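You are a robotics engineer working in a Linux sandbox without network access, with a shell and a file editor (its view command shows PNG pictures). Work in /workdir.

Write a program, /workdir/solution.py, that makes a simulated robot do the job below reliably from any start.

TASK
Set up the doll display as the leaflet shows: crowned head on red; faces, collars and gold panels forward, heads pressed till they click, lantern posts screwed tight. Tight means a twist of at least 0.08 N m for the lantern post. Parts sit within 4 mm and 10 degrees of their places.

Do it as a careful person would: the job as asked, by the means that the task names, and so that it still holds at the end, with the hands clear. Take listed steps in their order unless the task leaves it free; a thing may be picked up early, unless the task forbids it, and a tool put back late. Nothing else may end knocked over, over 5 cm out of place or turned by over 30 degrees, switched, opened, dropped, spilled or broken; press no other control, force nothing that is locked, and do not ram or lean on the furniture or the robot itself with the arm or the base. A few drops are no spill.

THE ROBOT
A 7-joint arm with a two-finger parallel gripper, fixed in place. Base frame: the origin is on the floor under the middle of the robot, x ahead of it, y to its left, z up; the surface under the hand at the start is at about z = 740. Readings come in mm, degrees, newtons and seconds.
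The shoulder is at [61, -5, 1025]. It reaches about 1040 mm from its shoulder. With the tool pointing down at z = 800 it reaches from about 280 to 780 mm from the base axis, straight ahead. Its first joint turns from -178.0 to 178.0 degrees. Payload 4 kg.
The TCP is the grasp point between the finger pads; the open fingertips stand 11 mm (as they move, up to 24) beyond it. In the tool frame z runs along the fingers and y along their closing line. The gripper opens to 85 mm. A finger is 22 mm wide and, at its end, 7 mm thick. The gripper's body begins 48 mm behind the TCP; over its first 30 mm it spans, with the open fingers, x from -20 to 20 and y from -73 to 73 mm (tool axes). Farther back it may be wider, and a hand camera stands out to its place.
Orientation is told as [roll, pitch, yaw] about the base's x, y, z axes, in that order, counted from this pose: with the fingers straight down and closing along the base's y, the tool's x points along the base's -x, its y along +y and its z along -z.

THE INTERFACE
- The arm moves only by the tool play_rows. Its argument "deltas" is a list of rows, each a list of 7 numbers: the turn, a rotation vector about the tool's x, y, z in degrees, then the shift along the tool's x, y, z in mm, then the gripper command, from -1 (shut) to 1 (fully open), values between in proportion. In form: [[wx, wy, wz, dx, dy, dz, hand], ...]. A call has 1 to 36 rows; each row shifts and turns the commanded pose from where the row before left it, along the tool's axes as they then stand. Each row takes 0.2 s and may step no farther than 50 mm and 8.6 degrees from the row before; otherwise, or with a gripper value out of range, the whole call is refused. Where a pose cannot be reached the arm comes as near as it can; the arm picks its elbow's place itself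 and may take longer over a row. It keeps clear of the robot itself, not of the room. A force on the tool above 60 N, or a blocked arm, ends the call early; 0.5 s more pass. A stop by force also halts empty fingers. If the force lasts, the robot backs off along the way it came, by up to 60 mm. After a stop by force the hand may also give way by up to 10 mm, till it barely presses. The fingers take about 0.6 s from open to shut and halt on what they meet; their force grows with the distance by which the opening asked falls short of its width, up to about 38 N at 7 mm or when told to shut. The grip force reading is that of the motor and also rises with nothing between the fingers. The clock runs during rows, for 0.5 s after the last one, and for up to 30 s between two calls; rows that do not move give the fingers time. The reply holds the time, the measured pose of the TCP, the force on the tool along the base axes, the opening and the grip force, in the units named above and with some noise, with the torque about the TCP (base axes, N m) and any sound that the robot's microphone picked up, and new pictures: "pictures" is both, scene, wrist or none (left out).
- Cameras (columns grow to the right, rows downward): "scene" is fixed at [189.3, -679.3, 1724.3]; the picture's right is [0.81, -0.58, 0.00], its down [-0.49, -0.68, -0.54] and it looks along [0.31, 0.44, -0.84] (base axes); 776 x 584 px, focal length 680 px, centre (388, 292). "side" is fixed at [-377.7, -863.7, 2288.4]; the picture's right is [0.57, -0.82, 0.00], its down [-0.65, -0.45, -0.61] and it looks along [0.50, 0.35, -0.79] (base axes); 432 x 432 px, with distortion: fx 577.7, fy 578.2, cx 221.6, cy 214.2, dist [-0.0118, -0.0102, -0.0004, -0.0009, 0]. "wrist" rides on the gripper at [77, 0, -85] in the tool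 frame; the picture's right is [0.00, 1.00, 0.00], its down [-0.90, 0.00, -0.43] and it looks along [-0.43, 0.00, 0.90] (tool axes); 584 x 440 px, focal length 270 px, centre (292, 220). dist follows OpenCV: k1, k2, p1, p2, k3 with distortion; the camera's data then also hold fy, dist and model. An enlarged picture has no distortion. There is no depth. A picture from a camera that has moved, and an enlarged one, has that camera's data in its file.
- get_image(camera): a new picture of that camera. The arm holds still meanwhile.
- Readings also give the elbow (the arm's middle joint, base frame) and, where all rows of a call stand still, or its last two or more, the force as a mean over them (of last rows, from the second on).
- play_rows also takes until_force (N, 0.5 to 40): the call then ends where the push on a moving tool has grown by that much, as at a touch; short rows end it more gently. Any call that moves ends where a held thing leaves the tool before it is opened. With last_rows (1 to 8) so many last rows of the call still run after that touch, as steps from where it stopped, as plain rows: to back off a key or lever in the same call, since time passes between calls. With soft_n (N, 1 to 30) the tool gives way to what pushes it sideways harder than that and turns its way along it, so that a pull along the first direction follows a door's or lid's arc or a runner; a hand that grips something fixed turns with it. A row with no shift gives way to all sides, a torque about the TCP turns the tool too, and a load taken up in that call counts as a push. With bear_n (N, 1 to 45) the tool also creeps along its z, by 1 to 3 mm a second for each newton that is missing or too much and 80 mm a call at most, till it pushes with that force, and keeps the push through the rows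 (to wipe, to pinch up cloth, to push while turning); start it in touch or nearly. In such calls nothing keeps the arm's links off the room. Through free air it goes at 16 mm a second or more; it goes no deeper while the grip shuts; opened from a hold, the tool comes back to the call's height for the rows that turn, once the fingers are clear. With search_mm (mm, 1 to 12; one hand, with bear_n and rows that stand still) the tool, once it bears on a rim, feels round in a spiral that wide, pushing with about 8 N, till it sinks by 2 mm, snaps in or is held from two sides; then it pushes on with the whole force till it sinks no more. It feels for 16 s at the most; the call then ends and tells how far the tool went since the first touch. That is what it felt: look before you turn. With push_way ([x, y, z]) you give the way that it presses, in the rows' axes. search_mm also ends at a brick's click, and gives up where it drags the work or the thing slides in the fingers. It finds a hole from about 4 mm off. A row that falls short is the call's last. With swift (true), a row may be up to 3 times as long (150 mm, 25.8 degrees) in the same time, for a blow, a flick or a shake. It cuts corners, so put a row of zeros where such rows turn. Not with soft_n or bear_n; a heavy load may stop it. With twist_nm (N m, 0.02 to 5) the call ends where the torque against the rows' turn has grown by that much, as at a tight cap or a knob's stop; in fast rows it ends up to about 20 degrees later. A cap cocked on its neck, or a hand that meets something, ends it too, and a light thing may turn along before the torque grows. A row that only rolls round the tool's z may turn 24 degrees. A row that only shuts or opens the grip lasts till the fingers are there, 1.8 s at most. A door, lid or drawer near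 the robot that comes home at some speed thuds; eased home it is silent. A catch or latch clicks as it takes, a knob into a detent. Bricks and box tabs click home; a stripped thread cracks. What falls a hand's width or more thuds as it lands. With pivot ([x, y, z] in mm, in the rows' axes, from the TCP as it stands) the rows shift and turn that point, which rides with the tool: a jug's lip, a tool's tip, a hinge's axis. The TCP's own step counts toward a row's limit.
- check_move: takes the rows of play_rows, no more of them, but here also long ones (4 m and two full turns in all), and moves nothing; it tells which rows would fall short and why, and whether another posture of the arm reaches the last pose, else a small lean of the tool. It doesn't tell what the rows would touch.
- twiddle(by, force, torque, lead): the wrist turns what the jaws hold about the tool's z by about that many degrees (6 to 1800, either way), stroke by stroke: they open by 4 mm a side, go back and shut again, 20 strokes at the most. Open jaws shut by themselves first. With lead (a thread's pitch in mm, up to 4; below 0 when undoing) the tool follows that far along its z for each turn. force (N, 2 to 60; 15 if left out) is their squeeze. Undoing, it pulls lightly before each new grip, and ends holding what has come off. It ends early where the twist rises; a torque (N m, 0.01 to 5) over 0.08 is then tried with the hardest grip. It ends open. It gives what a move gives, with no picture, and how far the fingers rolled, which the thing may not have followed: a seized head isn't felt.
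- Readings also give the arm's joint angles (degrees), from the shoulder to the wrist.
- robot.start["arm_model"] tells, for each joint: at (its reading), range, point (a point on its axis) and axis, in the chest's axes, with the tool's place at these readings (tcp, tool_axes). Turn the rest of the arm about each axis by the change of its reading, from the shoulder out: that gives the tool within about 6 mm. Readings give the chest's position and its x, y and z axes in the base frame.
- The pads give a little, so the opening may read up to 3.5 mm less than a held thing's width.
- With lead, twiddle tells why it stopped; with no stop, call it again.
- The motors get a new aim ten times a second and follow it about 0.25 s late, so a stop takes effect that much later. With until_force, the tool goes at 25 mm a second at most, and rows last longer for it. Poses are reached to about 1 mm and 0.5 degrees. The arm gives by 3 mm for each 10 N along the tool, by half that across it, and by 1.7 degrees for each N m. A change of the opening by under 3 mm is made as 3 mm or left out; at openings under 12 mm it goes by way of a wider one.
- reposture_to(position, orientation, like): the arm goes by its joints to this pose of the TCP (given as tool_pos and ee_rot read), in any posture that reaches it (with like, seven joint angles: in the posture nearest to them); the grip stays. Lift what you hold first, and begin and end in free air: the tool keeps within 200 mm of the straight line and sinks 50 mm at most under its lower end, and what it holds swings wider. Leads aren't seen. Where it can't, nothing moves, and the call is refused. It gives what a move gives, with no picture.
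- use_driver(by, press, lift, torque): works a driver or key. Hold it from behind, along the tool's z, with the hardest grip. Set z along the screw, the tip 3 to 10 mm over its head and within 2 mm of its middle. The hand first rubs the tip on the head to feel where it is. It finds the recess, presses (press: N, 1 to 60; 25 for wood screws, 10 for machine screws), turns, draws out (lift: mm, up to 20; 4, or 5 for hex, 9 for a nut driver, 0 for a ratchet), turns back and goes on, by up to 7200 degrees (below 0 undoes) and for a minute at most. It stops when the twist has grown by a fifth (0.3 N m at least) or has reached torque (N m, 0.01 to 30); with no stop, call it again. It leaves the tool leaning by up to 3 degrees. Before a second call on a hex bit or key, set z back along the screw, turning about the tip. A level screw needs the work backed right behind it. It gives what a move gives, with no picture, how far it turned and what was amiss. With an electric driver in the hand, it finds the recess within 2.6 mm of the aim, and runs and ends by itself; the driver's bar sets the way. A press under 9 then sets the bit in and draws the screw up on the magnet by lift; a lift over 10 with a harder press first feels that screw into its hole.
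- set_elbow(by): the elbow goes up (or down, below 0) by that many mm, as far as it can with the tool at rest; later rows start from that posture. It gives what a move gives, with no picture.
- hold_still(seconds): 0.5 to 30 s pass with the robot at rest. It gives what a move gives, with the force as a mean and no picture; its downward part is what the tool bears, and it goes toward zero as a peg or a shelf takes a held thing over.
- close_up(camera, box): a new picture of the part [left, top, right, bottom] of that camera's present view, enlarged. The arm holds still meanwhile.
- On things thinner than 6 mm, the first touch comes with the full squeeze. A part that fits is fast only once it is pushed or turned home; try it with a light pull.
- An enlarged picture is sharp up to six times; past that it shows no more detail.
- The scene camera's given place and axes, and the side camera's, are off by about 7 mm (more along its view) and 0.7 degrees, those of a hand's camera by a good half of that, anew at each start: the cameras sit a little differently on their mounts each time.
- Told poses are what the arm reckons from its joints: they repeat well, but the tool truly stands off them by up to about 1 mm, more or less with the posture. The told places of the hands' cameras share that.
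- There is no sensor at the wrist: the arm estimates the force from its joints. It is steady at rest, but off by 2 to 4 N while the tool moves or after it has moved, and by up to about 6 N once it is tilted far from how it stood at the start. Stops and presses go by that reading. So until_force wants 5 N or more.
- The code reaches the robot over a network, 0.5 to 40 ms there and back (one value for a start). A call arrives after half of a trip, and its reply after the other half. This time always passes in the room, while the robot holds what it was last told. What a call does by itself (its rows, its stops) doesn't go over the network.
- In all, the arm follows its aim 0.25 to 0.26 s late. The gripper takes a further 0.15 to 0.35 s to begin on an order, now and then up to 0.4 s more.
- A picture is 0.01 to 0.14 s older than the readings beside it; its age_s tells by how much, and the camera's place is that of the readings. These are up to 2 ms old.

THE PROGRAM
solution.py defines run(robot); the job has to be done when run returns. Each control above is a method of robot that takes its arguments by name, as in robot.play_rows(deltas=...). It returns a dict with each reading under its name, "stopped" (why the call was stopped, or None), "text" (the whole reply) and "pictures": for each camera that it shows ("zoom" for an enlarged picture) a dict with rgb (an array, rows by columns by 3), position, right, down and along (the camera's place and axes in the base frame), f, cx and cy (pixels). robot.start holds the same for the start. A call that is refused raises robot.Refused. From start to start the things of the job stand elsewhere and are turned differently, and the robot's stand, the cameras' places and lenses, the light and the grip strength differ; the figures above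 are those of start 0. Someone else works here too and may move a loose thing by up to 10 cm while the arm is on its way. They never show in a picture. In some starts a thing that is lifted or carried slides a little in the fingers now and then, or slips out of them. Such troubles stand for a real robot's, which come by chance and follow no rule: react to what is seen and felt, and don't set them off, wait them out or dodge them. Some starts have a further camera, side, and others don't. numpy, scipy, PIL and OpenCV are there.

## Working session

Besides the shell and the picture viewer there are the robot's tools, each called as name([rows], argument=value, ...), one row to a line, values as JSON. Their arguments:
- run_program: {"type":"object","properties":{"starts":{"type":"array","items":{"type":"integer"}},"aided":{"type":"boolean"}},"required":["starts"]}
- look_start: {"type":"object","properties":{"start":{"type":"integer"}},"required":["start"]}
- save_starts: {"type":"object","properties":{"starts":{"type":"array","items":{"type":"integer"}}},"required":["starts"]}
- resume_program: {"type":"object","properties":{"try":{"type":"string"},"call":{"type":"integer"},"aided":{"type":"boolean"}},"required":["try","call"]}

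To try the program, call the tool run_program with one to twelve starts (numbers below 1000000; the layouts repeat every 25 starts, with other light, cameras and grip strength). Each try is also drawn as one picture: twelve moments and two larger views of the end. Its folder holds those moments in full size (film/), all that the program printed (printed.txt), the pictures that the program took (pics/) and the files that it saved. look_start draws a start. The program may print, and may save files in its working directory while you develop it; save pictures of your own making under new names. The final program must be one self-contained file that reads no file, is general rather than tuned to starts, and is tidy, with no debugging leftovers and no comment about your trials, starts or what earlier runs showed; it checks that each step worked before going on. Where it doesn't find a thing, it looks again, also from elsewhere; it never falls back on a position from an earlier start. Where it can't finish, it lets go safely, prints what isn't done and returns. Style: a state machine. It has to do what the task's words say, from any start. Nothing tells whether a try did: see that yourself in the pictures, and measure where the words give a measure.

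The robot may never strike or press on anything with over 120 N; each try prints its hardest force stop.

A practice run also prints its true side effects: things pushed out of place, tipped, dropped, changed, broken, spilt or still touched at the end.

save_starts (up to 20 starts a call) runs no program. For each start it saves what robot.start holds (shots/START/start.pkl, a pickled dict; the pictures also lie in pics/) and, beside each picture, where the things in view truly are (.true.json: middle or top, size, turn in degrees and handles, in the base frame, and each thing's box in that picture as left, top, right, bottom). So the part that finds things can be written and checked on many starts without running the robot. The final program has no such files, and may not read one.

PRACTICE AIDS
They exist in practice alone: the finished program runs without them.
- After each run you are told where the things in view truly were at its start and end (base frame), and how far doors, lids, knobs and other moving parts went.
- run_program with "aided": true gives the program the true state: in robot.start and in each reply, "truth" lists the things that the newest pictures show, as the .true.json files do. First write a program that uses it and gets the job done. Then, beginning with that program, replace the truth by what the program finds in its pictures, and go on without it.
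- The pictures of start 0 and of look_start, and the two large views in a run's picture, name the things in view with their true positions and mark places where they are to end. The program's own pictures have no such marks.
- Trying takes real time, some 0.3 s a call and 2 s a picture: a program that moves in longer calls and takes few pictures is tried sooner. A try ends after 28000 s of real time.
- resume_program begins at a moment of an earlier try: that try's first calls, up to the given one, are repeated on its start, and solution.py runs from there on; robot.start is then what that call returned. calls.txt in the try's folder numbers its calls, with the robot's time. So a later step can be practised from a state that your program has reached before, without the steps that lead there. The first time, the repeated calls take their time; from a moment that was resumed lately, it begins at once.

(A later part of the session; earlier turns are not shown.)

```bash
cd /workdir; cat src/e_plan.py; cat src/b_parts.py
```

```text
# ---------------------------------------------------------------------------- planning

NEAR = 1.5          # the least room between the fingers and anything else, at a part
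FREE = 14.0         # the least room on the way
AMPLE = 35.0        # the room beyond which more makes no difference
CRUISE = 80.0       # the height above the table at which the fingers clear any loose part
APPROACH = 55.0     # the height from which a part is approached, and to which the hand withdraws
SLACK = 11.0        # how far the fingers open between two strokes of screwing
HOVER = 16.0        # how far above its holder a part is looked at
SWAY = np.array([10, 10, 7, 4, 5, 1.4])        # about how many mm the hand moves for a degree of each joint


class Obstacles:
    """The table and the surfaces of things."""

    def __init__(self, things):
        clouds = [apply(thing.pose, thing.kind.shape.surface(4.0)[0]) for thing in things]
        points = np.vstack([np.empty((0, 3))] + clouds).astype(np.float32)
        self.points = points[np.argsort(points[:, 2])]
        self.x, self.y, self.z = self.points.T.copy()

    def room(self, pose, boxes):
        """The distance between boxes at a pose and the nearest obstacle, up to AMPLE."""
        low, high = extent(pose, boxes) + [[-AMPLE], [AMPLE]]
        level = slice(np.searchsorted(self.z, np.float32(low[2])), None)
        x, y = self.x[level], self.y[level]
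        x, y, z = apply(inverse(pose), self.points[level][(x > low[0]) & (x < high[0]) & (y > low[1]) & (y < high[1])]).T
        y, room = np.abs(y), AMPLE + min(0, low[2] - TABLE_Z)
        for (x0, y0, z0), (x1, y1, z1) in boxes if len(x) else ():
            across = y - y1 if y0 <= 0 else np.maximum(y0 - y, y - y1)
            distance = np.maximum(np.maximum(np.maximum(x0 - x, x - x1), np.maximum(z0 - z, z - z1)), across)
            room = distance.min(initial=room)
        return room

    def arm_room(self, pose, gap):
        """The room for the hand and, if it is low, for the forearm."""
        room = self.room(pose, hand_boxes(gap))
        return room if lean(pose) > 145 or room < 0 else min(room, self.room(forearm_pose(posture(pose)), FOREARM_BOX))

    def room_above(self, pose, gap, least):
        """The least room for the hand as it rises from a pose."""
        boxes, room = hand_boxes(gap), np.inf
        for rise in np.linspace(0, APPROACH, 6):
            room = min(room, self.room(raised(pose, rise), boxes))
            if room < least:
                break
        return room


def extent(pose, boxes):
    """The low and the high corner of the space that boxes at a pose take up."""
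    spans = boxes.copy()
    spans[:, 0, 1] = -boxes[:, 1, 1]
    middle, half = apply(pose, spans.mean(axis=1)), (spans[:, 1] - spans[:, 0]) / 2 @ np.abs(pose[:3, :3].T)
    return np.array([(middle - half).min(axis=0), (middle + half).max(axis=0)])


class Roadmap:
    """Finds free ways for the hand, with these fingers' gap and this load: a part with its pose in the tool's frame."""

    def __init__(self, obstacles, gap, load=None):
        self.obstacles, self.gap, self.load = obstacles, gap, load
        self.postures, self.rooms, self.places, self.legs = [], [], [], {}

    def room(self, pose):
        room = self.obstacles.arm_room(pose, self.gap)
        return min(room, self.obstacles.room(pose @ self.load.pose, self.load.kind.shape.bounds[None])) if self.load else room

    def add(self, pose, least):
        """Makes a pose a stop of the map, if it is in reach and has so much room."""
        room = self.room(pose)
        if least is not None and (room < least or np.isinf(strain(pose))):
            return False
        self.postures.append(posture(pose))
        self.rooms.append(room)
        self.places.append([*pose[:2, 3], extent(pose, hand_boxes(self.gap))[0, 2] - TABLE_Z])
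        return True

    def leg(self, first, second):
        """The poses from one stop to another, a row apart and closer where there is little room, with the least room.
        The room may fall short of FREE only near a stop where it does."""
        a, b = self.postures[first], self.postures[second]
        coarse = [tool_pose(q) for q in np.linspace(a, b, 5)]
        steps = np.array([difference(p, q) for p, q in zip(coarse, coarse[1:])])
        length = 4.2 * np.linalg.norm(steps.reshape(-1, 2, 3) * [[1], [5.7]], axis=-1).max() + 1e-6
        poses, gone, rooms = [], 0.0, [self.rooms[first]]
        while gone < length:
            stride = np.clip(4 + 1.2 * rooms[-1], 8, 46)
            gone += (length - gone) / np.ceil((length - gone) / stride) + 1e-9
            poses.append(tool_pose(a + (b - a) * gone / length))
            rooms.append(self.room(poses[-1]))
            if rooms[-1] < min(FREE, self.rooms[first] - 1 + gone / 15, self.rooms[second] - 1 + (length - gone) / 15):
                return None, 0
        return poses, min(rooms)

    def shortest(self, first, last):
        """The best way through the stops, whose legs are checked only as they come up. Low and tight legs count longer."""
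        places = np.array(self.places)
        aside, lowness = cdist(places[:, :2], places[:, :2]), np.maximum(CRUISE - places[:, 2], 0) / 20
        lengths = cdist(self.postures * SWAY, self.postures * SWAY) + 5 + np.maximum(aside - 15, 0) * np.add.outer(lowness, lowness)

        def charge(pair):
            poses, room = self.legs[pair]
            lengths[pair] = lengths[pair] + (aside[pair] + 1) * max(FREE - room, 0) if poses else np.inf

        for pair in self.legs:
            charge(pair)
        for _ in range(150):
            before, stops = dijkstra(lengths, indices=first, return_predecessors=True)[1], [last]
            if before[last] < 0:
                break
            while stops[0] != first:
                stops.insert(0, before[stops[0]])
            fresh = [pair for pair in zip(stops, stops[1:]) if pair not in self.legs]
            if not fresh:
                return [pose for pair in zip(stops, stops[1:]) for pose in self.legs[pair][0]]
            for pair in fresh:
                self.legs[pair] = self.leg(*pair)
                charge(pair)
        return None

    def route(self, start, end):
        """Tries with stops straight above both ends and with the arm drawn in; then adds stops at random."""
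        for pose in (start, end):
            self.add(pose, None)
        for pose, room in zip((start, end), self.rooms):
            for height in (15, 35, 60, 90, 130, 180):
                if not self.add(raised(pose, height), min(room - 1, NEAR)):
                    break
            q = self.postures[-1] if height > 15 else posture(pose)
            for share in (0.15, 0.4, 1.0):
                self.add(tool_pose(q + share * (np.array([q[0], 10, 80, 0, 90, q[5]]) - q)), FREE)
        for _ in range(12):
            if path := self.shortest(0, 1):
                return path
            for _ in range(30):
                near = RANDOM.integers(len(self.postures)) if RANDOM.random() < 0.6 else RANDOM.integers(2)
                pose = tool_pose(self.postures[near] + RANDOM.normal(size=6) / SWAY * RANDOM.choice([15, 40, 100]))
                if lean(pose) > 105:
                    self.add(pose, min(FREE, self.rooms[near] + 2))
        raise Trouble("there is no free way")


def viewpoints(target, distance, spin=0.0, tilts=(10, 20, 30, 40, 0), rolls=(0,)):
    """Poses within reach from which the camera sees a point, above the fingers."""
    for tilt, roll in itertools.product(tilts, rolls):
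        tool = turn("z", heading(target - SHOULDER)) @ turn("x", roll) @ tool_at((0, 0, 0), 180, tilt) @ turn("z", spin)
        tool = shift(*target - apply(tool @ CAMERA, distance * unit(np.array([0, -0.3, 1.0])))) @ tool
        if np.isfinite(strain(tool)) and lean(tool) > 115:
            yield tool


def three_sides(target, distance):
    """Three choices of viewpoints that see a point from well apart."""
    return [viewpoints(target, distance, rolls=rolls) for rolls in ((28, 18), (0,), (-28, -18))]


def front_views(thing, distance, spins):
    """Viewpoints of a thing. Those come first that look down on it at a slant and from its front; a panel's back will do too."""
    poses = np.array([pose for spin in spins for pose in viewpoints(thing.centre, distance, spin, range(-20, 56, 8), range(-50, 51, 10))])
    rays = (inverse(thing.pose) @ poses @ CAMERA)[:, :3, 3] - thing.kind.shape.centre
    aside = np.abs(bearing(rays[:, 0], rays[:, 1]))
    cost = np.abs(angle_between(rays, UP) - 42) + 0.25 * aside + 40 * np.sin(np.radians(aside)) * (thing.kind is PANEL)
    return poses[np.argsort(cost + 2 * strain(poses) + np.abs(posture(poses)[:, 5]) / 30)]


def survey_poses(offset=0.0):
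    """An outer and an inner sweep, which show all of the table that the arm reaches."""
    bearings, poses = np.arange(-70, 81, 30) + offset, []
    for radius, distance, tilt, sweep in ((730, 440, 25, bearings), (450, 420, 10, bearings[::-1])):
        for angle in sweep:
            poses += viewpoints(apply(shift(*SHOULDER[:2]) @ turn("z", angle), (radius, 0, TABLE_Z)), distance, tilts=[tilt])
    return poses


@dataclass
class Transfer:
    grip: Grip
    grasp: np.ndarray  # the tool's pose in the part's frame
    goal: np.ndarray
    gaps: tuple        # the fingers' openings before the part is taken and after it is set down
    cost: float


def grasps(kind, pose):
    """The ways to grasp a part at this pose: their grips, the tool's poses in the part's frame, and their costs."""
    up, grips, tools, costs = pose[2, :3], [], [], []
    level = heading(up) if np.hypot(up[0], up[1]) > 0.1 else 0.0
    for grip in kind.grips:
        pitches = [pitch for pitch in np.arange(-135, 136, 7.5) if grip.pitches[0] <= abs(pitch) <= grip.pitches[1]]
        yaw, pitch, cant = np.reshape(np.meshgrid(grip.yaws or level + np.arange(0, 360, 7.5), pitches, grip.cants), (3, -1))
        grips += [grip] * len(yaw)
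        tools.append(grip.tool(yaw, pitch, cant))
        costs.append(grip.cost + np.abs(cant) / 15)
    return np.array(grips), np.vstack(tools), np.concatenate(costs)


def awkwardness(tools):
    """What speaks against working at these poses of the tool, and rising from them."""
    tilt, roll = 180 - lean(tools), np.abs(tools[..., 2, 1])
    cost = np.maximum(strain(tools), strain(raised(tools, APPROACH))) + tilt / 50 + (tilt / 40) ** 2 + 4 * roll
    return np.where((tilt < 66) & (roll < 0.55), cost, np.inf)


def stance(thing, tool, width, obstacles, least):
    """The best opening of the fingers round a part, and the room that they have then."""
    options, room = [(-np.inf, 0.0)], obstacles.arm_room(tool, width)
    if room >= least:
        own = Obstacles([thing])
        for gap in sorted({min(width + slack, FULL_GAP) for slack in (7, 13, 22)}):
            within = own.room_above(tool, gap, least)
            if within >= least:
                options.append((min(room, within, obstacles.room_above(tool, gap, least) + 0.01 * within), gap))
    return max(options)[::-1]


def transfers(thing, goals, others, held=None, least=NEAR, variant=0):
    """The ways to take a part and set it at one of these poses in one grasp, the best first.
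    held is the grip of a part that is in the hand already. Each variant above 0 favours another heading of the hand."""
    kind, obstacles, goals, stances, found = thing.kind, Obstacles(others), np.array(goals), {}, []
    if held:
        grips, tools, costs = np.array([held]), inverse(thing.place)[None], np.zeros(1)
    else:
        grips, tools, costs = grasps(kind, thing.pose)
        favoured = 1.5 * (variant > 0) * turn("z", 137 * variant)[:3, 0]
        costs = costs + awkwardness(thing.pose @ tools) - (thing.pose @ tools)[:, :3, 0] @ favoured
        grips, tools, costs = (column[np.isfinite(costs)] for column in (grips, tools, costs))
    costs = costs[:, None] + awkwardness(goals @ tools[:, None])

    def stance_at(pose, grasp, width):
        key = width, (pose @ grasp + 0.001).round(1).tobytes()
        if key not in stances:
            stances[key] = stance(Thing(kind, pose), pose @ grasp, width, obstacles, least)
        return stances[key]

    blocked = np.zeros(len(grips), bool)
    for k, n in zip(*np.unravel_index(np.argsort(costs, axis=None)[:np.isfinite(costs).sum()], costs.shape)):
        while found and found[-1].cost < costs[k, n] + 0.5:
            yield found.pop()
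        grip, usable = grips[k], False
        for rank, depth in enumerate(() if blocked[k] else grip.depths[:1 if held else None]):
            grasp = tools[k] @ shift(0, 0, depth - grip.depths[0])
            before = (0, AMPLE) if held else stance_at(thing.pose, grasp, grip.width)
            usable |= before[1] >= least
            if before[1] >= least and (after := stance_at(goals[n], grasp, grip.width))[1] >= least:
                cost = costs[k, n] + 0.3 * rank + sum(2 / max(room, 0.5) - 0.18 for _, room in (before, after))
                found.append(Transfer(grip, grasp, goals[n], (before[0] or after[0], after[0]), cost))
                found.sort(key=lambda transfer: -transfer.cost)
        blocked[k] = not usable
    yield from reversed(found)


def pinches(thing):
    """The middles and the spans of pairs of spots on a part that face away from each other."""
    points, normals, _, _ = thing.kind.shape.surface(2.0 if thing.kind.shape.radius < 40 else 4.0)
    first, second = np.nonzero(normals @ normals.T < -0.96)
    facing = np.sum(unit(points[first] - points[second]) * normals[first], axis=1) > 0.99
    ends = apply(thing.pose, points[[first[facing], second[facing]]])
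    middles, spans = ends.mean(axis=0), ends[0] - ends[1]
    _, distinct = np.unique(np.c_[(middles - thing.centre) / 7, 6 * unit(spans)].round(), axis=0, return_index=True)
    distinct = distinct[(np.abs(unit(spans[distinct])[:, 2]) < 0.75) & (np.linalg.norm(spans[distinct], axis=1) < FULL_GAP - 2)]
    return [(middles[k], spans[k]) for k in RANDOM.permutation(distinct)[:700]]


def plucking(thing, others):
    """A way just to take a part from where it lies; if possible, one in which it can be turned as it usually stands."""
    pitches, depths = np.reshape(np.meshgrid(np.arange(-60, 61, 12), (9, 5, 2.5)), (2, -1))
    obstacles, own, axis, options, found = Obstacles(others), Obstacles([thing]), thing.pose[:3, 2], [], []
    for middle, span in pinches(thing):
        width, level = np.linalg.norm(span), turn("z", heading(span) - 90) @ turn("x", 90 - angle_between(span, UP))
        tools = shift(*middle) @ level @ turn("y", pitches) @ FLIP @ motion(np.outer(depths - fingertip(width), np.eye(6)[2]))
        tilts = np.abs(angle_between(-tools[:, :3, 2], axis) - lean(thing.kind.rests[0]))
        costs = np.maximum(strain(tools), strain(raised(tools, APPROACH))) + (180 - lean(tools)) / 30 + 6 / depths
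        costs += np.maximum(tilts - 50, 0) / 6 + 2 * abs(unit(span) @ axis) + np.linalg.norm(middle - thing.centre) / 12 + 15 / width
< truncated lines 277-315 >
...np.linalg.norm((grid - SHOULDER)[:, :2], axis=1) - 520) + 0.02 * np.linalg.norm(grid - part.centre, axis=1)
    first = grid[worth.argmax()]
    return first, grid[(worth - 1000 * (np.linalg.norm(grid - first, axis=1) < 150)).argmax()]


def plan_strokes(post, others):
    """The pitch of the tool and its yaws, from first to last, for the strokes that screw a post down."""
    grip, obstacles, options = POST.grips[0], Obstacles(others), []
    boxes, yaws = hand_boxes(grip.width + SLACK), np.arange(720, 0, -7.5)
    for pitch in (0, 10, 20, 30, 37, -10, -20, -30, -37):
        tools = [post.pose @ grip.tool(yaw, pitch) for yaw in yaws[:48]]
        free = [np.isfinite(strain(tool)) and obstacles.room(tool, boxes) > 5 for tool in tools] * 2
        for first in range(48):
            if free[first] and np.isfinite(strain(raised(tools[first], APPROACH))):
                count = min((free[first:] + [False]).index(False), 37)
                options.append((count * (1 if pitch else 2.5) - 0.1 * abs(pitch), pitch, yaws[first:first + count]))
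    _, pitch, yaws = max(options, key=lambda option: option[0], default=(0, 0, ()))
    if len(yaws) < 5:
        raise Trouble("there is no room to turn the post")
    return pitch, yaws


# ---------------------------------------------------------------------------- the kit
# A part's origin is the middle of the face that it is seated on; z is up and -y is its front.

def bearing(x, y):
    """The angle round a part, counted from its front."""
    return np.degrees(np.arctan2(x, -y))


def curve(points):
    points = np.asarray(points, float)
    return points, unit(np.gradient(points, axis=0))


def around(radius, angle, z):
    """The points at these radii, bearings and heights."""
    radius, angle, z = np.broadcast_arrays(radius, np.radians(angle), z)
    return np.c_[radius * np.sin(angle), -radius * np.cos(angle), z]


def bore(radius, chamfer, height):
    """The marks of a chamfered round hole through a part."""
    rings = (radius + chamfer, 0), (radius, 0.85), (radius, height - 0.85), (radius + chamfer, height)
    return [circle(r, shift(0, 0, z)) for r, z in rings]


def square_bore(width, height):
    return [rectangle(width, width, shift(0, 0, z)) for z in (0, height)]


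def tub_shape():
    def paint(x, y, z, material):
        material[np.hypot(x, y) < 4.2] = "any"

    hoops = [circle(14 + 3 * z / 26, shift(0, 0, z)) for z in (4.7, 6.3, 18.7, 20.3)]
    wall = Lathe([(0, 0, "wood"), (14, 0, "wood"), (17, 26, "wood"), (0, 26, "wood")])
    return Shape([wall], bore(4.2, 1.05, 26) + hoops, paint)


def post_shape():
    return Shape([Lathe([(0, 0, "black"), (12.35, 0, "black"), (12.35, 7.5, "black"), (9.15, 13.7, "black"),
                         (6.7, 13.7, "black"), (6.7, 58, "gold"), (10.8, 64, "gold"), (2.85, 64, "gold"),
                         (2.85, 82.9, "gold"), (2.05, 83.7, "gold"), (0, 83.7, "gold")])])


def mat_shape():
    def paint(x, y, z, material):
        material[(abs(y) > 23.7) | (np.maximum(abs(x), abs(y)) < 4.5)] = "any"

    return Shape([Box((69.6, 47.6, 13.7), "rush")], square_bore(8.85, 13.7), paint)


def body_shape(cloth):
    def girth(z):
        return 25.9 * np.sqrt(1 - ((z - 14) / 31) ** 2)

    def collar(angle):
        return 27.5 + 14 * abs(angle) / 87

    def paint(x, y, z, material):
        angle = bearing(x, y)
        robe = material == cloth
        material[robe & (abs(angle) < 45) & (z < 22)] = "any"
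        material[robe & (abs(angle) < 87) & (abs(z - collar(angle) + 3.7) < 1.2)] = "gold"
        material[robe & (abs(angle) < 87) & (abs(z - collar(angle)) < 1.2)] = "white"
        material[np.maximum(abs(x), abs(y)) < 4.3] = "any"

    heights = np.linspace(16, 41, 22)
    seams = [curve(around(girth(heights) + 0.3, angle + np.degrees(side / girth(heights)), heights))
             for angle in (-150, -90, 90, 150) for side in (-0.55, 0.55)]
    robe = Lathe([(0, 0, "wood")] + arc(25.9, 23, 14, 0, 14, cloth, 5)[:-1] + arc(25.9, 31, 14, 14, 42.9, cloth)[:-1]
                 + [(9.3, 43.2, "wood"), (0, 43.2, "wood")])
    return Shape([robe], square_bore(8.55, 43.2) + seams, paint)


def head_shape(headgear, nape):
    """nape is the height at which the hair ends behind."""
    def girth(z):
        return np.sqrt(14.7 ** 2 - (z - 15.8) ** 2)

    def paint(x, y, z, material):
        material[(material == "black") & (z < np.where(abs(bearing(x, y)) < 62, 21.7, nape))] = "white"

    heights = np.linspace(nape + 1, 21, 14)
    hairline = [curve(around(girth(heights), side, heights)) for side in (-62, 62)]
    hairline += [curve(around(girth(21.7), np.linspace(-58, 58, 24), 21.7))]
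    if nape > 4:
        hairline += [curve(around(girth(nape), np.linspace(66, 294, 36), nape))]
    neck = Lathe([(0, -13.5, "wood"), (3.2, -13.5, "wood"), (4, -12.5, "wood"), (4, 0, "white"), (8, 0, "white"),
                  (8, 3.2, "white"), (0, 3.2, "white")])
    return Shape([neck, Lathe(arc(14.7, 14.7, 15.8, 1.1, 30.5, "black", 20))] + headgear, hairline, paint)


def crown():
    spikes = rod(7.5, 7, "any", shift(0, 0, 35.2), crisp=False)
    return [Lathe([(0, 29, "gold"), (6.2, 29, "gold"), (8.75, 35.2, "gold"), (0, 35.2, "gold")]), spikes]


def cap():
    tail = Box((7, 2.2, 19), "black", shift(0, 5, 33.4))
    return [Lathe([(0, 29, "black"), (7, 29, "black"), (5.3, 36, "black"), (0, 36, "black")]), tail]


def globe_shape():
    def paint(x, y, z, material):
        material[np.hypot(x, y) < 4] = "any"

    paper = Lathe([(0, 0, "white")] + arc(21, 21, 17, 0, 34, "white") + [(0, 34, "white")])
    return Shape([paper], bore(3.35, 1.05, 34), paint)


def tree_shape(leaves):
    return Shape([rod(3.9, 31, "bark"), Lathe(arc(20, 20, 49.5, 29.5, 69.5, leaves, 20))])


BLOSSOMS = ((-22.5, 79.3), (-8.9, 78.3), (-1.0, 94.1), (14.6, 91.2), (24.4, 108.9))      # on a panel's gold face


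def panel_shape():
    def paint(x, y, z, material):
        material[(y < -2.8) & (abs(x) < 37.1) & (abs(z - 62.2) < 57.8)] = "gilt"

    return Shape([Box((81.7, 5.8, 124.5), "black")], [rectangle(74.2, 115.6, shift(0, -2.95, 62.2) @ turn("x", 90))], paint)


STUDS = [shift(x, -8) for x in (-133, 133)]
DOWELS = [shift(x, -60) for x in (-82, 82)]
PEGS = [shift(x, 8) for x in (-42, 42)]
SLOTS = [shift(-87.75, 56.05) @ turn("z", 20), shift(0, 72), shift(87.75, 56.05) @ turn("z", -20)]
BLOCK_HOLES = [shift(x, y, 20) for x in (-30, 30) for y in (-30, 30)]
RACK_SLOTS = [shift(0, y, 4) for y in (-50, 0, 50)]


def plinth_shape():
    """The origin is the middle of the felt."""
    def paint(x, y, z, material):
        material[(abs(z) < 0.1) & (abs(x) < 154) & (abs(y) < 84)] = "felt"

    solids = [Box((320, 180, 24), "black", shift(0, 0, -24), crisp=False)]
    solids += [rod(3, 11.6, "gold", stud, 0.9) for stud in STUDS] + [rod(4, 9.2, "wood", dowel, 0.7) for dowel in DOWELS]
    solids += [Box((8.4, 8.4, 30), "wood", peg) for peg in PEGS] + [Box((90, 16, 15.3), "black", slot) for slot in SLOTS]
    return Shape(solids, [rectangle(308, 168.2, np.eye(4))], paint)


def leaflet_shape():
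    """The origin is the middle of the lower edge."""
    def paint(x, y, z, material):
        material[(z > 14) & (z < 75) & (abs(x) < 60) | (z > 14) & (z < 60) & (abs(x + 135) < 40)] = "any"
        material[(x > 78) & (x < 200) & (z > 10) & (z < 66) & (y < z * np.tan(np.radians(30.5)) + 1)] = "felt"

    board = Box((420, 12, 300), "white", turn("x", -30.5) @ shift(0, 6), crisp=False)
    return Shape([board], [rectangle(420, 300, turn("x", 59.5) @ shift(0, 150))], paint)


@dataclass(frozen=True)
class Grip:
    """A way to pinch a part across its axis."""
    height: float
    width: float
    depths: tuple                  # how far the fingertips may pass the axis, the best first
    yaws: tuple = ()               # of the tool about the part's axis; any if none is given
    pitches: tuple = (0, 135)      # the least and the most between the tool's axis and the part's
    cants: tuple = (0,)            # of the closing line, out of the plane across the part's axis
    cost: float = 0

    def tool(self, yaw, pitch, cant=0):
        """The tool's pose in the part's frame."""
        depth = shift(0, 0, self.depths[0] - fingertip(self.width))
        return shift(0, 0, self.height) @ turn("z", yaw) @ turn("x", cant) @ turn("y", pitch) @ FLIP @ depth


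@dataclass(eq=False)
class Kind:
    name: str
    shape: Shape
    colour: str                    # the material by which it is spotted
    period: float = 0              # the turn after which it looks the same; 0 if it is round
    grips: tuple = ()
    lead: float = 0                # how far above its seat it meets what holds it
    rests: tuple = (np.eye(4),)    # how it can lie on a flat top
    usual: int = 1                 # how many of these ways, counted from the first, it comes in
    proud: float = 0               # how far above its seat it stands till it is pressed or screwed
    plain: float = 1               # the share of its surface that is free of ornaments

    def __post_init__(self):
        points, _, areas, materials = self.shape.surface(4.0)
        self.patch = np.average(points, axis=0, weights=areas * (materials == self.colour))
        self.patch_radius = np.sqrt(areas[materials == self.colour].sum()) / 3
        self.rest_groups = [rests for rests in (self.rests[:self.usual], self.rests[self.usual:]) if rests]


@dataclass(eq=False)
class Thing:
    kind: Kind
    place: np.ndarray = None       # its pose in the frame of its holder, or in the base frame; None if unknown
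    holder: object = None          # the thing or the arm that it moves with
    askew: bool = False            # whether it lies on or against other things

    @property
    def known(self):
        return self.place is not None and getattr(self.holder, "known", True)

    @property
    def pose(self):
        return self.place if self.holder is None else self.holder.pose @ self.place

    @pose.setter
    def pose(self, pose):
        self.place = pose if self.holder is None else inverse(self.holder.pose) @ pose

    @property
    def centre(self):
        return apply(self.pose, self.kind.shape.centre)

    def hand_over(self, holder):
        pose, self.holder = self.pose, holder
        self.pose = pose


def lying(tilt, height, radius, roll=0.0):
    """A part tipped by an angle, with its axis this radius above the top at this height on it."""
    return shift(0, 0, radius) @ turn("x", tilt) @ shift(0, 0, -height) @ turn("z", roll)


def body_kind(name, cloth):
    return Kind(name, body_shape(cloth), cloth, 360, (Grip(14, 51.8, (10, 7, 4)),), 18.5, plain=0.6)


def head_kind(name, shape):
    rests = tuple(lying(tilt, 15.8, 14.7, roll) for tilt in (90, 70, 110) for roll in range(90, 450, 45))
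    return Kind(name, shape, "black", 360, (Grip(15.8, 29.4, (12, 8, 5, 3), cants=(0, 15, -15, 30, -30)),), 13.5, rests, 8, 4.5)


def tree_kind(name, leaves):
    return Kind(name, tree_shape(leaves), leaves, 0, (Grip(49.5, 40, (12, 9, 6)),), 16.8,
                (np.eye(4), lying(71, 49.5, 20)), plain=0.85)


PLINTH = Kind("plinth", plinth_shape(), "felt", 360, rests=(shift(0, 0, 24),))
LEAFLET = Kind("leaflet", leaflet_shape(), "felt", 360)
BLOCK = Kind("block", Shape([Box((110, 110, 20), "wood")], [circle(4.45, hole) for hole in BLOCK_HOLES]), "wood", 90)
RACK = Kind("rack", Shape([Box((106.6, 136.3, 26), "wood")]), "wood", 360)
TUB = Kind("tub", tub_shape(), "wood", 0, (Grip(24, 34, (18, 14, 10, 6)),), 9.2,
           (np.eye(4), lying(180, 13, 13), lying(83.4, 13, 15.4)))
POST = Kind("lantern post", post_shape(), "black", 0,
            (Grip(63, 21.6, (10, 6), pitches=(0, 40)), Grip(3.75, 24.7, (9, 6, 3), pitches=(75, 105), cost=4),
             *[Grip(height, 13.4, (10, 6, 4, 2), pitches=(32, 135), cost=cost) for height, cost in ((27, 2), (46, 2), (38, 1))]), 11.6,
            (lying(91.3, 38, 11.5), np.eye(4)), proud=4.5)
MAT = Kind("mat", mat_shape(), "rush", 180,
           (Grip(7, 47.6, (4.5, 2, 0, -2), (0, 180)), Grip(7, 69.6, (4.5, 2, 0, -2), (90, 270), cost=1)), 32,
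           (np.eye(4), lying(90, 6.85, 23.8)))
BLUE_BODY, RED_BODY = body_kind("blue body", "blue"), body_kind("red body", "red")
CAPPED_HEAD = head_kind("capped head", head_shape(cap(), 9.7))
CROWNED_HEAD = head_kind("crowned head", head_shape(crown(), 3.2))
GLOBE = Kind("lantern globe", globe_shape(), "white", 0, (Grip(17, 42, (12, 9, 7)),), 19.7, (np.eye(4), lying(90, 17, 21)))
GREEN_TREE, PINK_TREE = tree_kind("green tree", "green"), tree_kind("pink tree", "pink")
# A panel that lies flat is caught by its edges with no more than a corner of each finger.
PANEL = Kind("screen panel", panel_shape(), "black", 360,
             (Grip(108, 5.8, (10,), (0, 180)), Grip(108, 81.7, (8,), (90, 270), cost=2),
              *[Grip(75, 81.7, (depth,), (90, 270), (pitch, pitch), cost=6)
                for pitch, depth in ((45, -8), (60, -3.9), (75, -0.8), (90, 2), (105, -0.8), (120, -3.9))]), 15,
             (lying(90, 62, 2.9), lying(-90, 62, 2.9), np.eye(4)), 2)

BY_FACES = PANEL.grips[0]
BODIES = (BLUE_BODY, RED_BODY)
HEADS = (CAPPED_HEAD, CROWNED_HEAD)
TREES = (GREEN_TREE, PINK_TREE)
REVERSIBLE = (MAT, GLOBE)

# The parts in the order of the leaflet's steps, with their places on the plinth.
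LEAFLET_ORDER = [
    *[(TUB, seat) for seat in DOWELS],
    *[(POST, seat) for seat in STUDS],
    *[(MAT, seat) for seat in PEGS],
    *[(kind, shift(0, 0, 13.7) @ seat) for kind, seat in zip(BODIES, PEGS)],
    *[(kind, shift(0, 0, 56.9) @ seat) for kind, seat in zip(HEADS, PEGS)],
    *[(GLOBE, shift(0, 0, 64) @ seat) for seat in STUDS],
    *[(kind, shift(0, 0, 9.2) @ seat) for kind, seat in zip(TREES, DOWELS)],
    *[(PANEL, seat) for seat in SLOTS],
]


def alike(kind, pose):
    """Poses in which a part looks the same."""
    return [pose @ turn("z", angle) for angle in np.arange(0, 360, kind.period or 15)]


def upended(thing):
    """The pose in which a part stands on its head in the same place."""
    return thing.pose @ shift(0, 0, 2 * thing.kind.shape.centre[2]) @ FLIP


def twist_between(pose, reference):
    """The turn about its own z that brings a pose nearest to the reference."""
    between = inverse(pose) @ reference
    return heading([between[0, 0] + between[1, 1], between[1, 0] - between[0, 1]])


def matched(period, pose, reference):
    """Of the poses in which a part of this period looks the same, the one that is nearest to the reference."""
    angle = twist_between(pose, reference)
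    return pose @ turn("z", angle - (wrap(angle, period) if period else 0))


def mismatch(kind, pose, reference):
    """The distance and the angle between two poses of a part, as far as they show."""
    middles = [apply(p, (0, 0, kind.shape.centre[2])) for p in (pose, reference)]
    return np.linalg.norm(np.subtract(*middles)), np.linalg.norm(difference(matched(kind.period, pose, reference), reference)[3:])
```

```bash
cd /workdir; sed -n 270,360p src/f_task.py
```

```text
                    untried = [pose for pose in untried if max(mismatch(kind, pose, transfer.goal)) > 40]
                onward += [pose for pose in poses if kind is PANEL and lean(pose) < 5]

        for least in (0.1,) if held else (NEAR, 0.1):
            for holder, transfer in options(least):
                if transfer:
                    self.transfer, self.goal = transfer, Thing(kind, transfer.goal)
                    self.goal.hand_over(holder)
                    return self.carry if held else self.approach
        if held:
            return self.put_down
        self.transfer, self.goal = plucking(part, others), None
        if self.transfer is None:
            if part.holder is None:
                self.lose(part)
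            raise Trouble("there is no room to grasp it")
        return self.approach

    def approach(self):
        """Goes above the part and looks at it closely."""
        part, expected = self.job.part, self.job.part.pose
        self.travel(raised(expected @ self.transfer.grasp, APPROACH), self.transfer.gaps[0])
        view = self.look_round()
        self.refresh(part.holder, view)
        if not self.last_seen:
            self.identify(part, view)
        if self.last_seen:
            return self.search
        part.pose = matched(part.kind.period, part.pose, expected)
        distance, angle = mismatch(part.kind, part.pose, expected)
        return self.plan if distance > 2.5 or angle > 4 else self.grip

    def identify(self, part, view):
        """Finds a part's exact pose and which way its front is turned; of a head, also whether it is the right one."""
        others = self.others
        if part.holder is None and not part.askew:
            best_fit(part, [view], others, [leeway(part, 2, 4), leeway(part, 8, 15)])
        close = self.camera.zoom(view, part)
        quality = fit(part, [close], others, leeway(part, 0.7, 1)) if part.askew else pinpoint(part, [close], others)
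        for rests in part.kind.rest_groups if quality < SURE and part.holder is None and not part.askew else ():
            rival = Thing(part.kind, part.pose)
            recognise(rival, [close], others, rests, 6)
            if (trial := pinpoint(rival, [close], others)) > 1.1 * quality:
                quality, part.pose = trial, rival.pose
        if quality < GOOD:
            self.lose(part)
        elif part.kind in HEADS and is_crowned(part, close, others) == (part.kind is CAPPED_HEAD):
            other = next(other for other in self.parts if other.kind in HEADS and other is not part)
            if other.holder is not self.plinth:
                part.holder, part.place, other.holder, other.place = other.holder, other.place, part.holder, part.place
                raise Trouble("it was the other head")

    def reach_down(self, tool):
        """Lowers the open fingers round a part."""
        self.arm.settle(raised(tool, 24), stride=30)
        if not self.arm.go(tool, stride=5, until_force=TOUCH + 2) and self.arm.pose[2, 3] > tool[2, 3] + 2.5:
            raise Trouble("the fingers met something on their way down")

    def pinch(self, width):
        """Shuts the fingers; opens them again unless they close on something of this width."""
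        opening = self.arm.opening
        self.arm.set_fingers(0)
        if not -4.5 < self.arm.gap - width < 2.5:
            self.arm.set_fingers(opening)
            raise Trouble("the fingers did not close on it as they should")

    def grip(self):
        """Takes the part, which the pads centre and square between them, and lifts it. A loose part that is missed is sought anew."""
        arm, part, grasp = self.arm, self.job.part, self.transfer.grasp
        try:
            self.reach_down(part.pose @ grasp)
            self.pinch(self.transfer.grip.width)
        except Trouble:
            arm.go(raised(arm.aim, APPROACH), stride=20)
            if part.holder is None:
                self.lose(part)
            raise
        missed = difference(inverse(arm.pose) @ part.pose @ grasp, np.eye(4))
        part.holder, part.place, part.askew = arm, motion(missed * [1, 0, 1, 0, 1, 0]) @ inverse(grasp), False
        self.job.fumbles = 0 if self.goal else MOST_FUMBLES
        arm.go(raised(arm.aim, APPROACH), stride=25)
        self.check_hold()
        return self.carry if self.goal else self.plan

    # ------------------------------------------------------------------------ setting it in

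    @property
    def lead(self):
        """How far above its goal the part meets what is to hold it."""
        return {None: 0, self.rack: 22, self.block: 15}.get(self.goal.holder, self.job.kind.lead)
```

```bash
cd /workdir; sed -n 268,318p src/e_plan.py; sed -n 330,621p src/d_vision.py
```

```text
    """A way just to take a part from where it lies; if possible, one in which it can be turned as it usually stands."""
    pitches, depths = np.reshape(np.meshgrid(np.arange(-60, 61, 12), (9, 5, 2.5)), (2, -1))
    obstacles, own, axis, options, found = Obstacles(others), Obstacles([thing]), thing.pose[:3, 2], [], []
    for middle, span in pinches(thing):
        width, level = np.linalg.norm(span), turn("z", heading(span) - 90) @ turn("x", 90 - angle_between(span, UP))
        tools = shift(*middle) @ level @ turn("y", pitches) @ FLIP @ motion(np.outer(depths - fingertip(width), np.eye(6)[2]))
        tilts = np.abs(angle_between(-tools[:, :3, 2], axis) - lean(thing.kind.rests[0]))
        costs = np.maximum(strain(tools), strain(raised(tools, APPROACH))) + (180 - lean(tools)) / 30 + 6 / depths
        costs += np.maximum(tilts - 50, 0) / 6 + 2 * abs(unit(span) @ axis) + np.linalg.norm(middle - thing.centre) / 12 + 15 / width
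        options += zip(costs, itertools.repeat(width), depths, tools)
    for cost, width, depth, tool in sorted(options, key=lambda option: option[0]):
        if len(found) < 12 and np.isfinite(cost) and own.room(tool, hand_boxes(width + 3)) > 0:
            gap, room = stance(thing, tool, width, obstacles, 0.1)
            if room > 0:
                grasp = inverse(thing.pose) @ tool
                grip = Grip(apply(grasp, (0, 0, fingertip(width) - depth))[2], width, (depth,))
                found.append(Transfer(grip, grasp, None, (gap, gap), cost + 2 / max(room, 0.5)))
    return min(found, key=lambda transfer: transfer.cost, default=None)


def laying(part, gap, spot, others):
    """The tool's pose at which a held part comes down on a spot of the table, as nearly as it usually stands as may be.
    If it falls over, its top should not point away from the robot."""
    options, rests = [], np.array(part.kind.rest_groups[0])
    for yaw, roll, pitch in itertools.product(range(0, 360, 30), (-20, 0, 20), range(-63, 64, 7)):
        tool = shift(*spot) @ turn("z", yaw) @ turn("x", roll) @ tool_at((0, 0, 0), 0, pitch)
        pose = tool @ part.place
        lowest = apply(pose, part.kind.shape.hull)[:, 2].min()
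        fall = max(lowest - extent(tool, hand_boxes(gap + SLACK))[0, 2], 0)
        tool = raised(tool, TABLE_Z + fall - lowest)
        tipped = angle_between(rests[:, 2, :3], pose[2, :3]) if part.kind.period else abs(lean(rests) - lean(pose))
        cost = tipped.min() / 5 + fall / 2 + (apply(pose, part.kind.shape.centre)[2] - lowest) / 10
        options.append((awkwardness(tool) + cost + 3 * max(pose[:2, 2] @ unit((spot - SHOULDER)[:2]), 0), tool))
    obstacles = Obstacles(others)
    for cost, tool in sorted(options, key=lambda option: option[0]):
        if np.isfinite(cost) and obstacles.arm_room(raised(tool, FREE), gap + SLACK) > FREE - 1:
            return tool
    raise Trouble("there is no room to lay it down")


def free_spots(part, things, table):
    """Two places on the table with room for a part, well within its edges, in easy reach and not far from where it is."""
    grid = floor_plan(0)[::5, ::5].reshape(-1, 3)
    margin = np.array([inset(table, point) for point in grid])
    grid, margin = grid[margin > 70], margin[margin > 70]
    clearance = KDTree(Obstacles(things).points[:, :2]).query(grid[:, :2])[0]
    worth = np.minimum(clearance, 70 + 1.5 * part.kind.shape.radius) + 0.4 * np.minimum(margin, 200)
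    worth -= 0.25 * abs(np.linalg.norm((grid - SHOULDER)[:, :2], axis=1) - 520) + 0.02 * np.linalg.norm(grid - part.centre, axis=1)
    first = grid[worth.argmax()]
    return first, grid[(worth - 1000 * (np.linalg.norm(grid - first, axis=1) < 150)).argmax()]

    angles, heights = np.reshape(np.meshgrid(np.arange(-90, 91), (16.2, 16.5, 16.8, 19)), (2, -1))
    points = apply(head.pose, around(np.sqrt(14.7 ** 2 - (heights - 15.8) ** 2), angles, heights))
    facing = np.sum(unit(points - apply(head.pose, (0, 0, 15.8))) * unit(view.eye - points), axis=1)
    weights = np.maximum(facing - 0.3, 0) * view.shows(points, [thing for thing in things if thing is not head])
    levels = view.rgb.mean(axis=2).ravel()[view.cells(points)]
    if weights.any():
        dark, light = np.percentile(levels[weights > 0], (5, 95))
        turns = np.array(sorted(np.arange(-15, 15.1, 0.5), key=abs))
        aside = np.abs(angles - turns[:, None])
        skin = np.minimum(62 - aside, np.where(heights < 18, np.abs(aside - 24) - 9, np.inf)).clip(-1, 1)
        if light > 2 * dark:
            head.pose = head.pose @ turn("z", turns[np.argmax(skin @ (weights * (levels - (dark + light) / 2)))])


def read_blossoms(panel, views, things):
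    """Turns a panel end for end, if the views show its blossoms on what is taken for its lower half."""
    petals = np.vstack([circle(3, shift(x, -3.2, z) @ turn("x", 90))[0] for x, z in BLOSSOMS])
    others, votes = [thing for thing in things if thing is not panel], []
    for view in views:
        for sign, pose in ((1, panel.pose), (-1, upended(panel))):
            points = apply(pose, petals)
            shown = view.shows(points, others) & (unit(points - view.eye) @ pose[:3, 1] > 0.2)
            yellow = view.colours[..., 2].ravel()[view.cells(points[shown])] > 0.45
            votes += list(np.where(yellow, -sign, sign))
    if sum(votes) < -0.3 * max(len(votes), len(petals)):
        panel.pose = upended(panel)


def pinpoint(part, views, things):
    """Fits a part that rests near its present pose, but may be turned anyhow about its own axis."""
    end_on = part.kind in HEADS and all(angle_between(view.eye - part.centre, part.pose[:3, 2]) < 45 for view in views)
    for _ in range(2 if part.kind in BODIES + HEADS else 0):
        if not end_on:
            spin(part, views, things)
        fit(part, views, things, leeway(part, 1.5, 5))
    quality = fit(part, views, things, leeway(part, 1, 3))
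    if part.kind is PANEL:
        read_blossoms(part, views, things)
    return quality


def is_crowned(head, view, things):
    """Whether a head wears the crown; None if its top does not show."""
    patches, gold = Patches(Thing(CROWNED_HEAD, head.pose), [], 6000, view, things), MATERIALS.index("gold")
    ratings = view.ratings[gold, view.cells(patches.points[patches.materials == gold], head.pose)]
    return ratings.mean() > 33 if len(ratings) > 15 else None


def is_gone(thing, view, things):
    """Whether a view shows that a thing is no longer in its place."""
    return any(sight.patches.share > 0.4 and sight.scale > 0.55 and sight.merit(thing.pose[None], 2.0).sum() < 0.35
               for sight in sights(thing, [view], things, 1))


def free_frame(thing):
    """An upright frame at the point about which a thing turns; its x runs along the axis of one that lies."""
    pivot = apply(thing.pose, (0, 0, thing.kind.grips[-1].height)) if thing.kind.grips else thing.centre
    return shift(*pivot) @ turn("z", heading(thing.pose[:3, 2 if 30 < lean(thing.pose) < 150 else 0]))


def leeway(thing, shift_by, turn_by):
    """The spread for fitting a thing that rests on something."""
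    if thing.askew:
        return (shift_by,) * 3 + (turn_by,) * 3
    if 30 < lean(thing.pose) < 150:
        rolls = thing.kind.period == 360 and thing.kind is not PANEL
        return shift_by, shift_by, 0.5, 2 * turn_by * rolls, 1.0 + 0.5 * turn_by * rolls, turn_by
    return shift_by, shift_by, 0, 0, 0, turn_by * (thing.kind.period > 0)


def ground(points, things):
    """The height of the flat top that lies under each point."""
    heights = np.full(np.shape(points)[:-1], TABLE_Z)
    for thing in things:
        if thing.kind in (PLINTH, BLOCK):
            above = (np.abs(apply(inverse(thing.pose), points)[..., :2]) < thing.kind.shape.bounds[1, :2]).all(axis=-1)
            heights = np.where(above, thing.pose[2, 3] + (20 if thing.kind is BLOCK else 0), heights)
    return heights


def recognise(thing, views, things, rests, reach):
    """Fits a thing that is near its present place and turned anyhow: in one of these ways of resting, or askew if there is none.
    Tells the fit's quality, and how much of the thing's colours it accounts for."""
    kind, middle, thing.askew = thing.kind, apply(thing.pose, thing.kind.patch), not rests
    rough, fine = (Patches(thing, riders_of(thing, things), count) for count in (300, 2000))
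    best_views = by_sight(thing, views)[:3]
    frames, freedom = np.array(rests or [np.eye(4)]) @ shift(*kind.patch), np.array([1, 1, 0, 0, 0, 1]) | thing.askew
    middle[2] = middle[2] if thing.askew else ground(middle, [other for other in things if other is not thing])
    frames[:, :3, 3] = middle + frames[:, :3, 3] * UP * (1 - freedom[2])
    stages = [(1, 360)] + [(0.5, 35), (0.3, 25), (0.1, 10), (0.03, 360), (0.03, 360)] * thing.askew + [(0.25, 16), (0.12, 8)]

    def agreement(patches, poses):
        agreed, weight = sum(patches.agreement(poses, view) for view in best_views)
        return agreed / (weight + 0.1 * weight.max() + 1e-6)

    for stage, (share, angle) in enumerate(stages):
        steps = RANDOM.normal(size=(3000 if angle > 20 else 1500, 6)) * np.repeat((share * reach, angle), 3) * freedom
        steps[:150] *= stage == 0
        frames = nudged(np.resize(frames, (len(steps), 4, 4)), steps)
        merit = agreement(rough, frames @ shift(*-kind.patch))
        frames, merit = (column[np.argsort(-merit)[:150]] for column in (frames, merit))
    tried, results = [], [(0.0, 0.0, thing.pose)]
    for pose in frames[merit > max(0.25, 0.85 * merit[0])] @ shift(*-kind.patch):
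        if len(tried) < 4 and all(mismatch(kind, pose, other)[1] > 40 for other in tried):
            thing.pose = pose
            tried.append(pose)
            quality = fit(thing, views, things, leeway(thing, 2 + kind.shape.radius / 16, 10))
            results.append((quality, max(agreement(fine, thing.pose[None])[0], 0), thing.pose))
    quality, share, thing.pose = max(results, key=lambda result: result[0] * result[1])
    if kind in REVERSIBLE and lean(thing.pose) > 95:
        thing.pose = upended(thing)
    return quality, share


def floor_plan(height):
    """A grid of points over all that the arm reaches."""
    x, y = np.mgrid[-200:1100:CELL, -1000:1000:CELL]
    return np.stack([x, y, 0 * x + TABLE_Z + height], axis=-1)


def table_outline(views):
    """The corners of the table's top, as far as the views show it; the things on it may part it into several bare pieces."""
    grid, sums = floor_plan(0), 0
    for view in views:
        cells = view.cells(grid.reshape(-1, 3)).reshape(grid.shape[:2])
        sums += view.open[cells] * (view.ratings[0, cells] - 50.0)
    labels, _ = ndimage.label(ndimage.binary_opening(sums > 25, iterations=4))
    large = np.bincount(labels[labels > 0], minlength=1) > (120 / CELL) ** 2
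    return cv2.convexHull(grid[large[labels], :2].astype(np.float32))


def table_top(table):
    """Which points of the floor plan lie within the table's outline."""
    grid = floor_plan(0)
    return cv2.fillConvexPoly(np.zeros(grid.shape[:2]), ((table[:, 0] - grid[0, 0, :2]) / CELL)[:, ::-1].astype(np.int32), 1) > 0


def inset(table, point):
    """How far a point lies within the table's outline."""
    return cv2.pointPolygonTest(table, (float(point[0]), float(point[1])), True)


def explained(view, things):
    """For each pixel, from 0 to 1, how surely it shows the table or one of these things."""
    clouds = [apply(thing.pose, thing.kind.shape.hull) for thing in things if thing.kind is not PLINTH]
    known = view.ratings[0] / 100
    for pose in [thing.pose for thing in things if thing.kind is PLINTH]:
        felt = view.covered([apply(pose, rectangle(302, 162, np.eye(4))[0])])
        known = np.where(felt, view.ratings[MATERIALS.index("felt")] / 70, known + view.covered([apply(pose, PLINTH.shape.hull)]))
        clouds += [apply(pose, solid.surface(8.0)[0][:, :3]) for solid in PLINTH.shape.solids[1:]]
    return np.clip(known + view.covered(clouds), 0, 1)


def spots(kind, views, things, table):
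    """Places where a patch of a kind's colour stands apart and is none of the known things, the best first."""
    grid = floor_plan(0)
    grid[..., 2] = ground(grid, things) + apply(kind.rests[0], kind.patch)[2] + 5
    sums = np.zeros((3, grid.size // 3))
    for view in views:
        cells = view.cells(grid.reshape(-1, 3))
        shown = view.open[cells]
        cells = cells[shown]
        known = explained(view, things)[cells]
        patch = np.maximum(view.ratings[MATERIALS.index(kind.colour), cells] / 100, 0) * (1 - known)
        sums[:, shown] += [patch, known, np.ones(len(known))]
    patch, known = (sums[:2] / np.maximum(sums[2], 1)).reshape(2, *grid.shape[:2])
    patch, known = patch * table_top(table), np.maximum(known, ~table_top(table))
    span = int(min(kind.shape.radius + 20, 130) / CELL)
    response = ndimage.gaussian_filter(patch, kind.patch_radius / CELL / 2) * (0.05 + ndimage.uniform_filter(known, 2 * span) ** 2)
    peaks = (response == ndimage.maximum_filter(response, span)) & (response > 0.01)
    return grid[peaks][np.argsort(-response[peaks])]


def against_known(view, things, table):
    """A copy of a view in which each pixel is rated by how much better a material explains it than what is known to be there.
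    It also holds how far away that is."""
    top = floor_plan(0)[table_top(table)]
    clouds = [(top, np.zeros(len(top)), CELL * view.scale(view.eye * [1, 1, 0] + TABLE_Z * UP))]
    for thing in things:
        points, _, _, names = thing.kind.shape.surface(2.0)
        materials = [MATERIALS.index(name) if name != "any" else len(MATERIALS) for name in names]
        clouds.append((apply(thing.pose, points), materials, 2 * min(view.scale(thing.centre), 8)))
    nearest = np.full(len(view.open), 100 * 5000 + len(MATERIALS) + 1, np.float32)
    for points, materials, spacing in clouds:
        layer = np.full_like(nearest, np.inf)
        np.minimum.at(layer, view.cells(points), 100 * np.linalg.norm(points - view.eye, axis=1).round() + materials)
        size = 1 + 2 * int(np.ceil(spacing / 2))
        layer = cv2.erode(np.where(view.inside, layer, np.inf).reshape(view.rgb.shape[:2]), np.ones((size, size)))
        nearest = np.minimum(nearest, layer.ravel())
    other = copy.copy(view)
    other.depths, materials = np.divmod(nearest.astype(int), 100)
    expected = np.vstack([view.ratings, [[50], [100]] * view.open])[materials, np.arange(len(materials))]
    other.ratings = np.maximum(view.ratings - np.maximum(expected, 0), -50).astype(np.int8)
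    return other


def odd_spots(kind, views, table):
    """Places at any height where views, rated against what is known, agree in showing a kind's colours; the best first."""
    grid = np.array([floor_plan(height) for height in np.arange(2, 90, CELL)])
    top, sums = np.broadcast_to(table_top(table), grid.shape[:-1]), 0
    for view in views:
        cells = view.cells(grid[top])
        shown = view.open[cells] & (np.linalg.norm(grid[top] - view.eye, axis=1) < view.depths[cells])
        sums += np.array([shown * view.ratings[palette(kind)].max(axis=0)[cells] / 100, shown])
    response = np.zeros(top.shape)
    response[top] = np.maximum(sums[0], 0) / (sums[1] + 1)
    response = ndimage.gaussian_filter(response, min(kind.patch_radius / 2, 7) / CELL, mode="constant")
    peaks = (response == ndimage.maximum_filter(response, int(2 * kind.shape.radius / CELL))) & (response > 0.05)
    return grid[peaks][np.argsort(-response[peaks])]


def overlap(thing, things):
    """The share of a thing's surface that lies within other things."""
    points = apply(thing.pose, thing.kind.shape.surface(4.0)[0][::3])
    points = (points + thing.centre) / 2
    return np.mean(np.any([solid.contains(apply(inverse(other.pose), points))
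                           for other in things for solid in other.kind.shape.solids] + [points[:, 2] < TABLE_Z], axis=0))


def discover(lost, views, things, table, usual=True, least=GOOD):
    """Looks for those of the things whose places are unknown, and places the ones that it finds.
    Unless they are sought as they usually lie, parts may lie anyhow."""
    options, known = [], present(things)
    odd_views = [against_known(view, known, table) for view in views if not usual and lost[0].kind.grips]
    for kind, thing in {thing.kind: thing for thing in lost}.items():
        count = sum(other.kind is kind for other in lost)
        places = list(spots(kind, views, known, table)[:count + 4])
        odd = list(odd_spots(kind, odd_views, table)[:count + 2]) if odd_views else []
        places += [spot for spot in odd if all(np.linalg.norm((spot - place)[:2]) > 12 for place in places)]
        trials = [(spot, rests, odds) for spot in places for rests, odds in zip(kind.rest_groups, (1,) if usual else (1, 0.95))]
        for spot, rests, odds in trials + [(spot, (), 0.9) for spot in odd]:
            thing.place = shift(*spot - kind.patch)
            quality, share = recognise(thing, odd_views or views, present(things), rests, 5 + kind.patch_radius / 3)
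            options.append((odds * quality, share if odd_views else 1, Thing(kind, thing.place, askew=thing.askew)))
            thing.place = None
    for quality, _, found in sorted(options, key=lambda option: -option[0] * option[1]):
        thing = next((thing for thing in lost if thing.kind is found.kind and not thing.known), None)
        if thing and quality > least and overlap(found, present(things)) < 0.2:
            thing.place, thing.askew = found.place, found.askew


def present(things):
    return [thing for thing in things if thing.known]


def calibrate(plinth, views, least):
    """The camera's true mount on the hand and the plinth's pose, from at least so many views of the plinth."""
    matches = []
    for view in views:
        seen = Thing(PLINTH, plinth.pose)
        if fit(seen, [view], [], (5, 5, 5, 0.4, 0.4, 1)) > FAIR:
            sight = Sight(seen, view, [])
            if sight.patches.share > 0.35:
                matches.append((view, *sight.match(seen.pose, 1.5)))
    if len(matches) < least:
        raise Trouble("the plinth did not show well enough to calibrate the camera")

    def model(x):
        return CAMERA @ motion(x[:6]), nudged(plinth.pose, [*x[6:8], 0, 0, 0, x[8]])

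    def misses(x):
        mount, pose = model(x)
        rows = [np.sum((pixels - view.project(points, inverse(view.tool @ mount) @ pose)) * normals, axis=1)
                for view, points, pixels, normals in matches]
        return np.concatenate(rows + [x / [1, 1, 1, 0.1, 0.1, 0.1, 9, 9, 9]])

    x = least_squares(misses, np.zeros(9), loss="soft_l1").x
    return model(x)


class Camera:
    """The camera on the hand."""

    def __init__(self, arm):
        self.arm, self.mount, self.tone = arm, CAMERA, np.full(3, 128.0)

    def wide(self, things):
        view = View(self.arm.picture(), self.arm.pose, self.arm.gap, self.mount)
        tone = view.table_tone(things)
        self.tone = self.tone if tone is None else tone
        view.set_tone(self.tone)
        return view

    def zoom(self, wide, thing, margin=8):
        """An enlarged view of a thing, from where the wide one was taken."""
        pixels, size = wide.project(apply(thing.pose, thing.kind.shape.hull)), np.array(wide.rgb.shape[1::-1])
        extent = size * np.clip(np.max((np.ptp(pixels, axis=0) + 2 * margin * wide.scale(thing.centre)) / size), 1 / 6, 1)
        corner = np.clip((pixels.min(axis=0) + pixels.max(axis=0) - extent) / 2, 0, size - extent)
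        left, top, right, bottom = box = np.r_[corner, corner + extent].astype(int).tolist()
        view = View(self.arm.picture(box), self.arm.pose, self.arm.gap, self.mount)
        view.set_tone(wide.tone * view.rgb.mean() / wide.rgb[top:bottom, left:right].mean())
        return view
```

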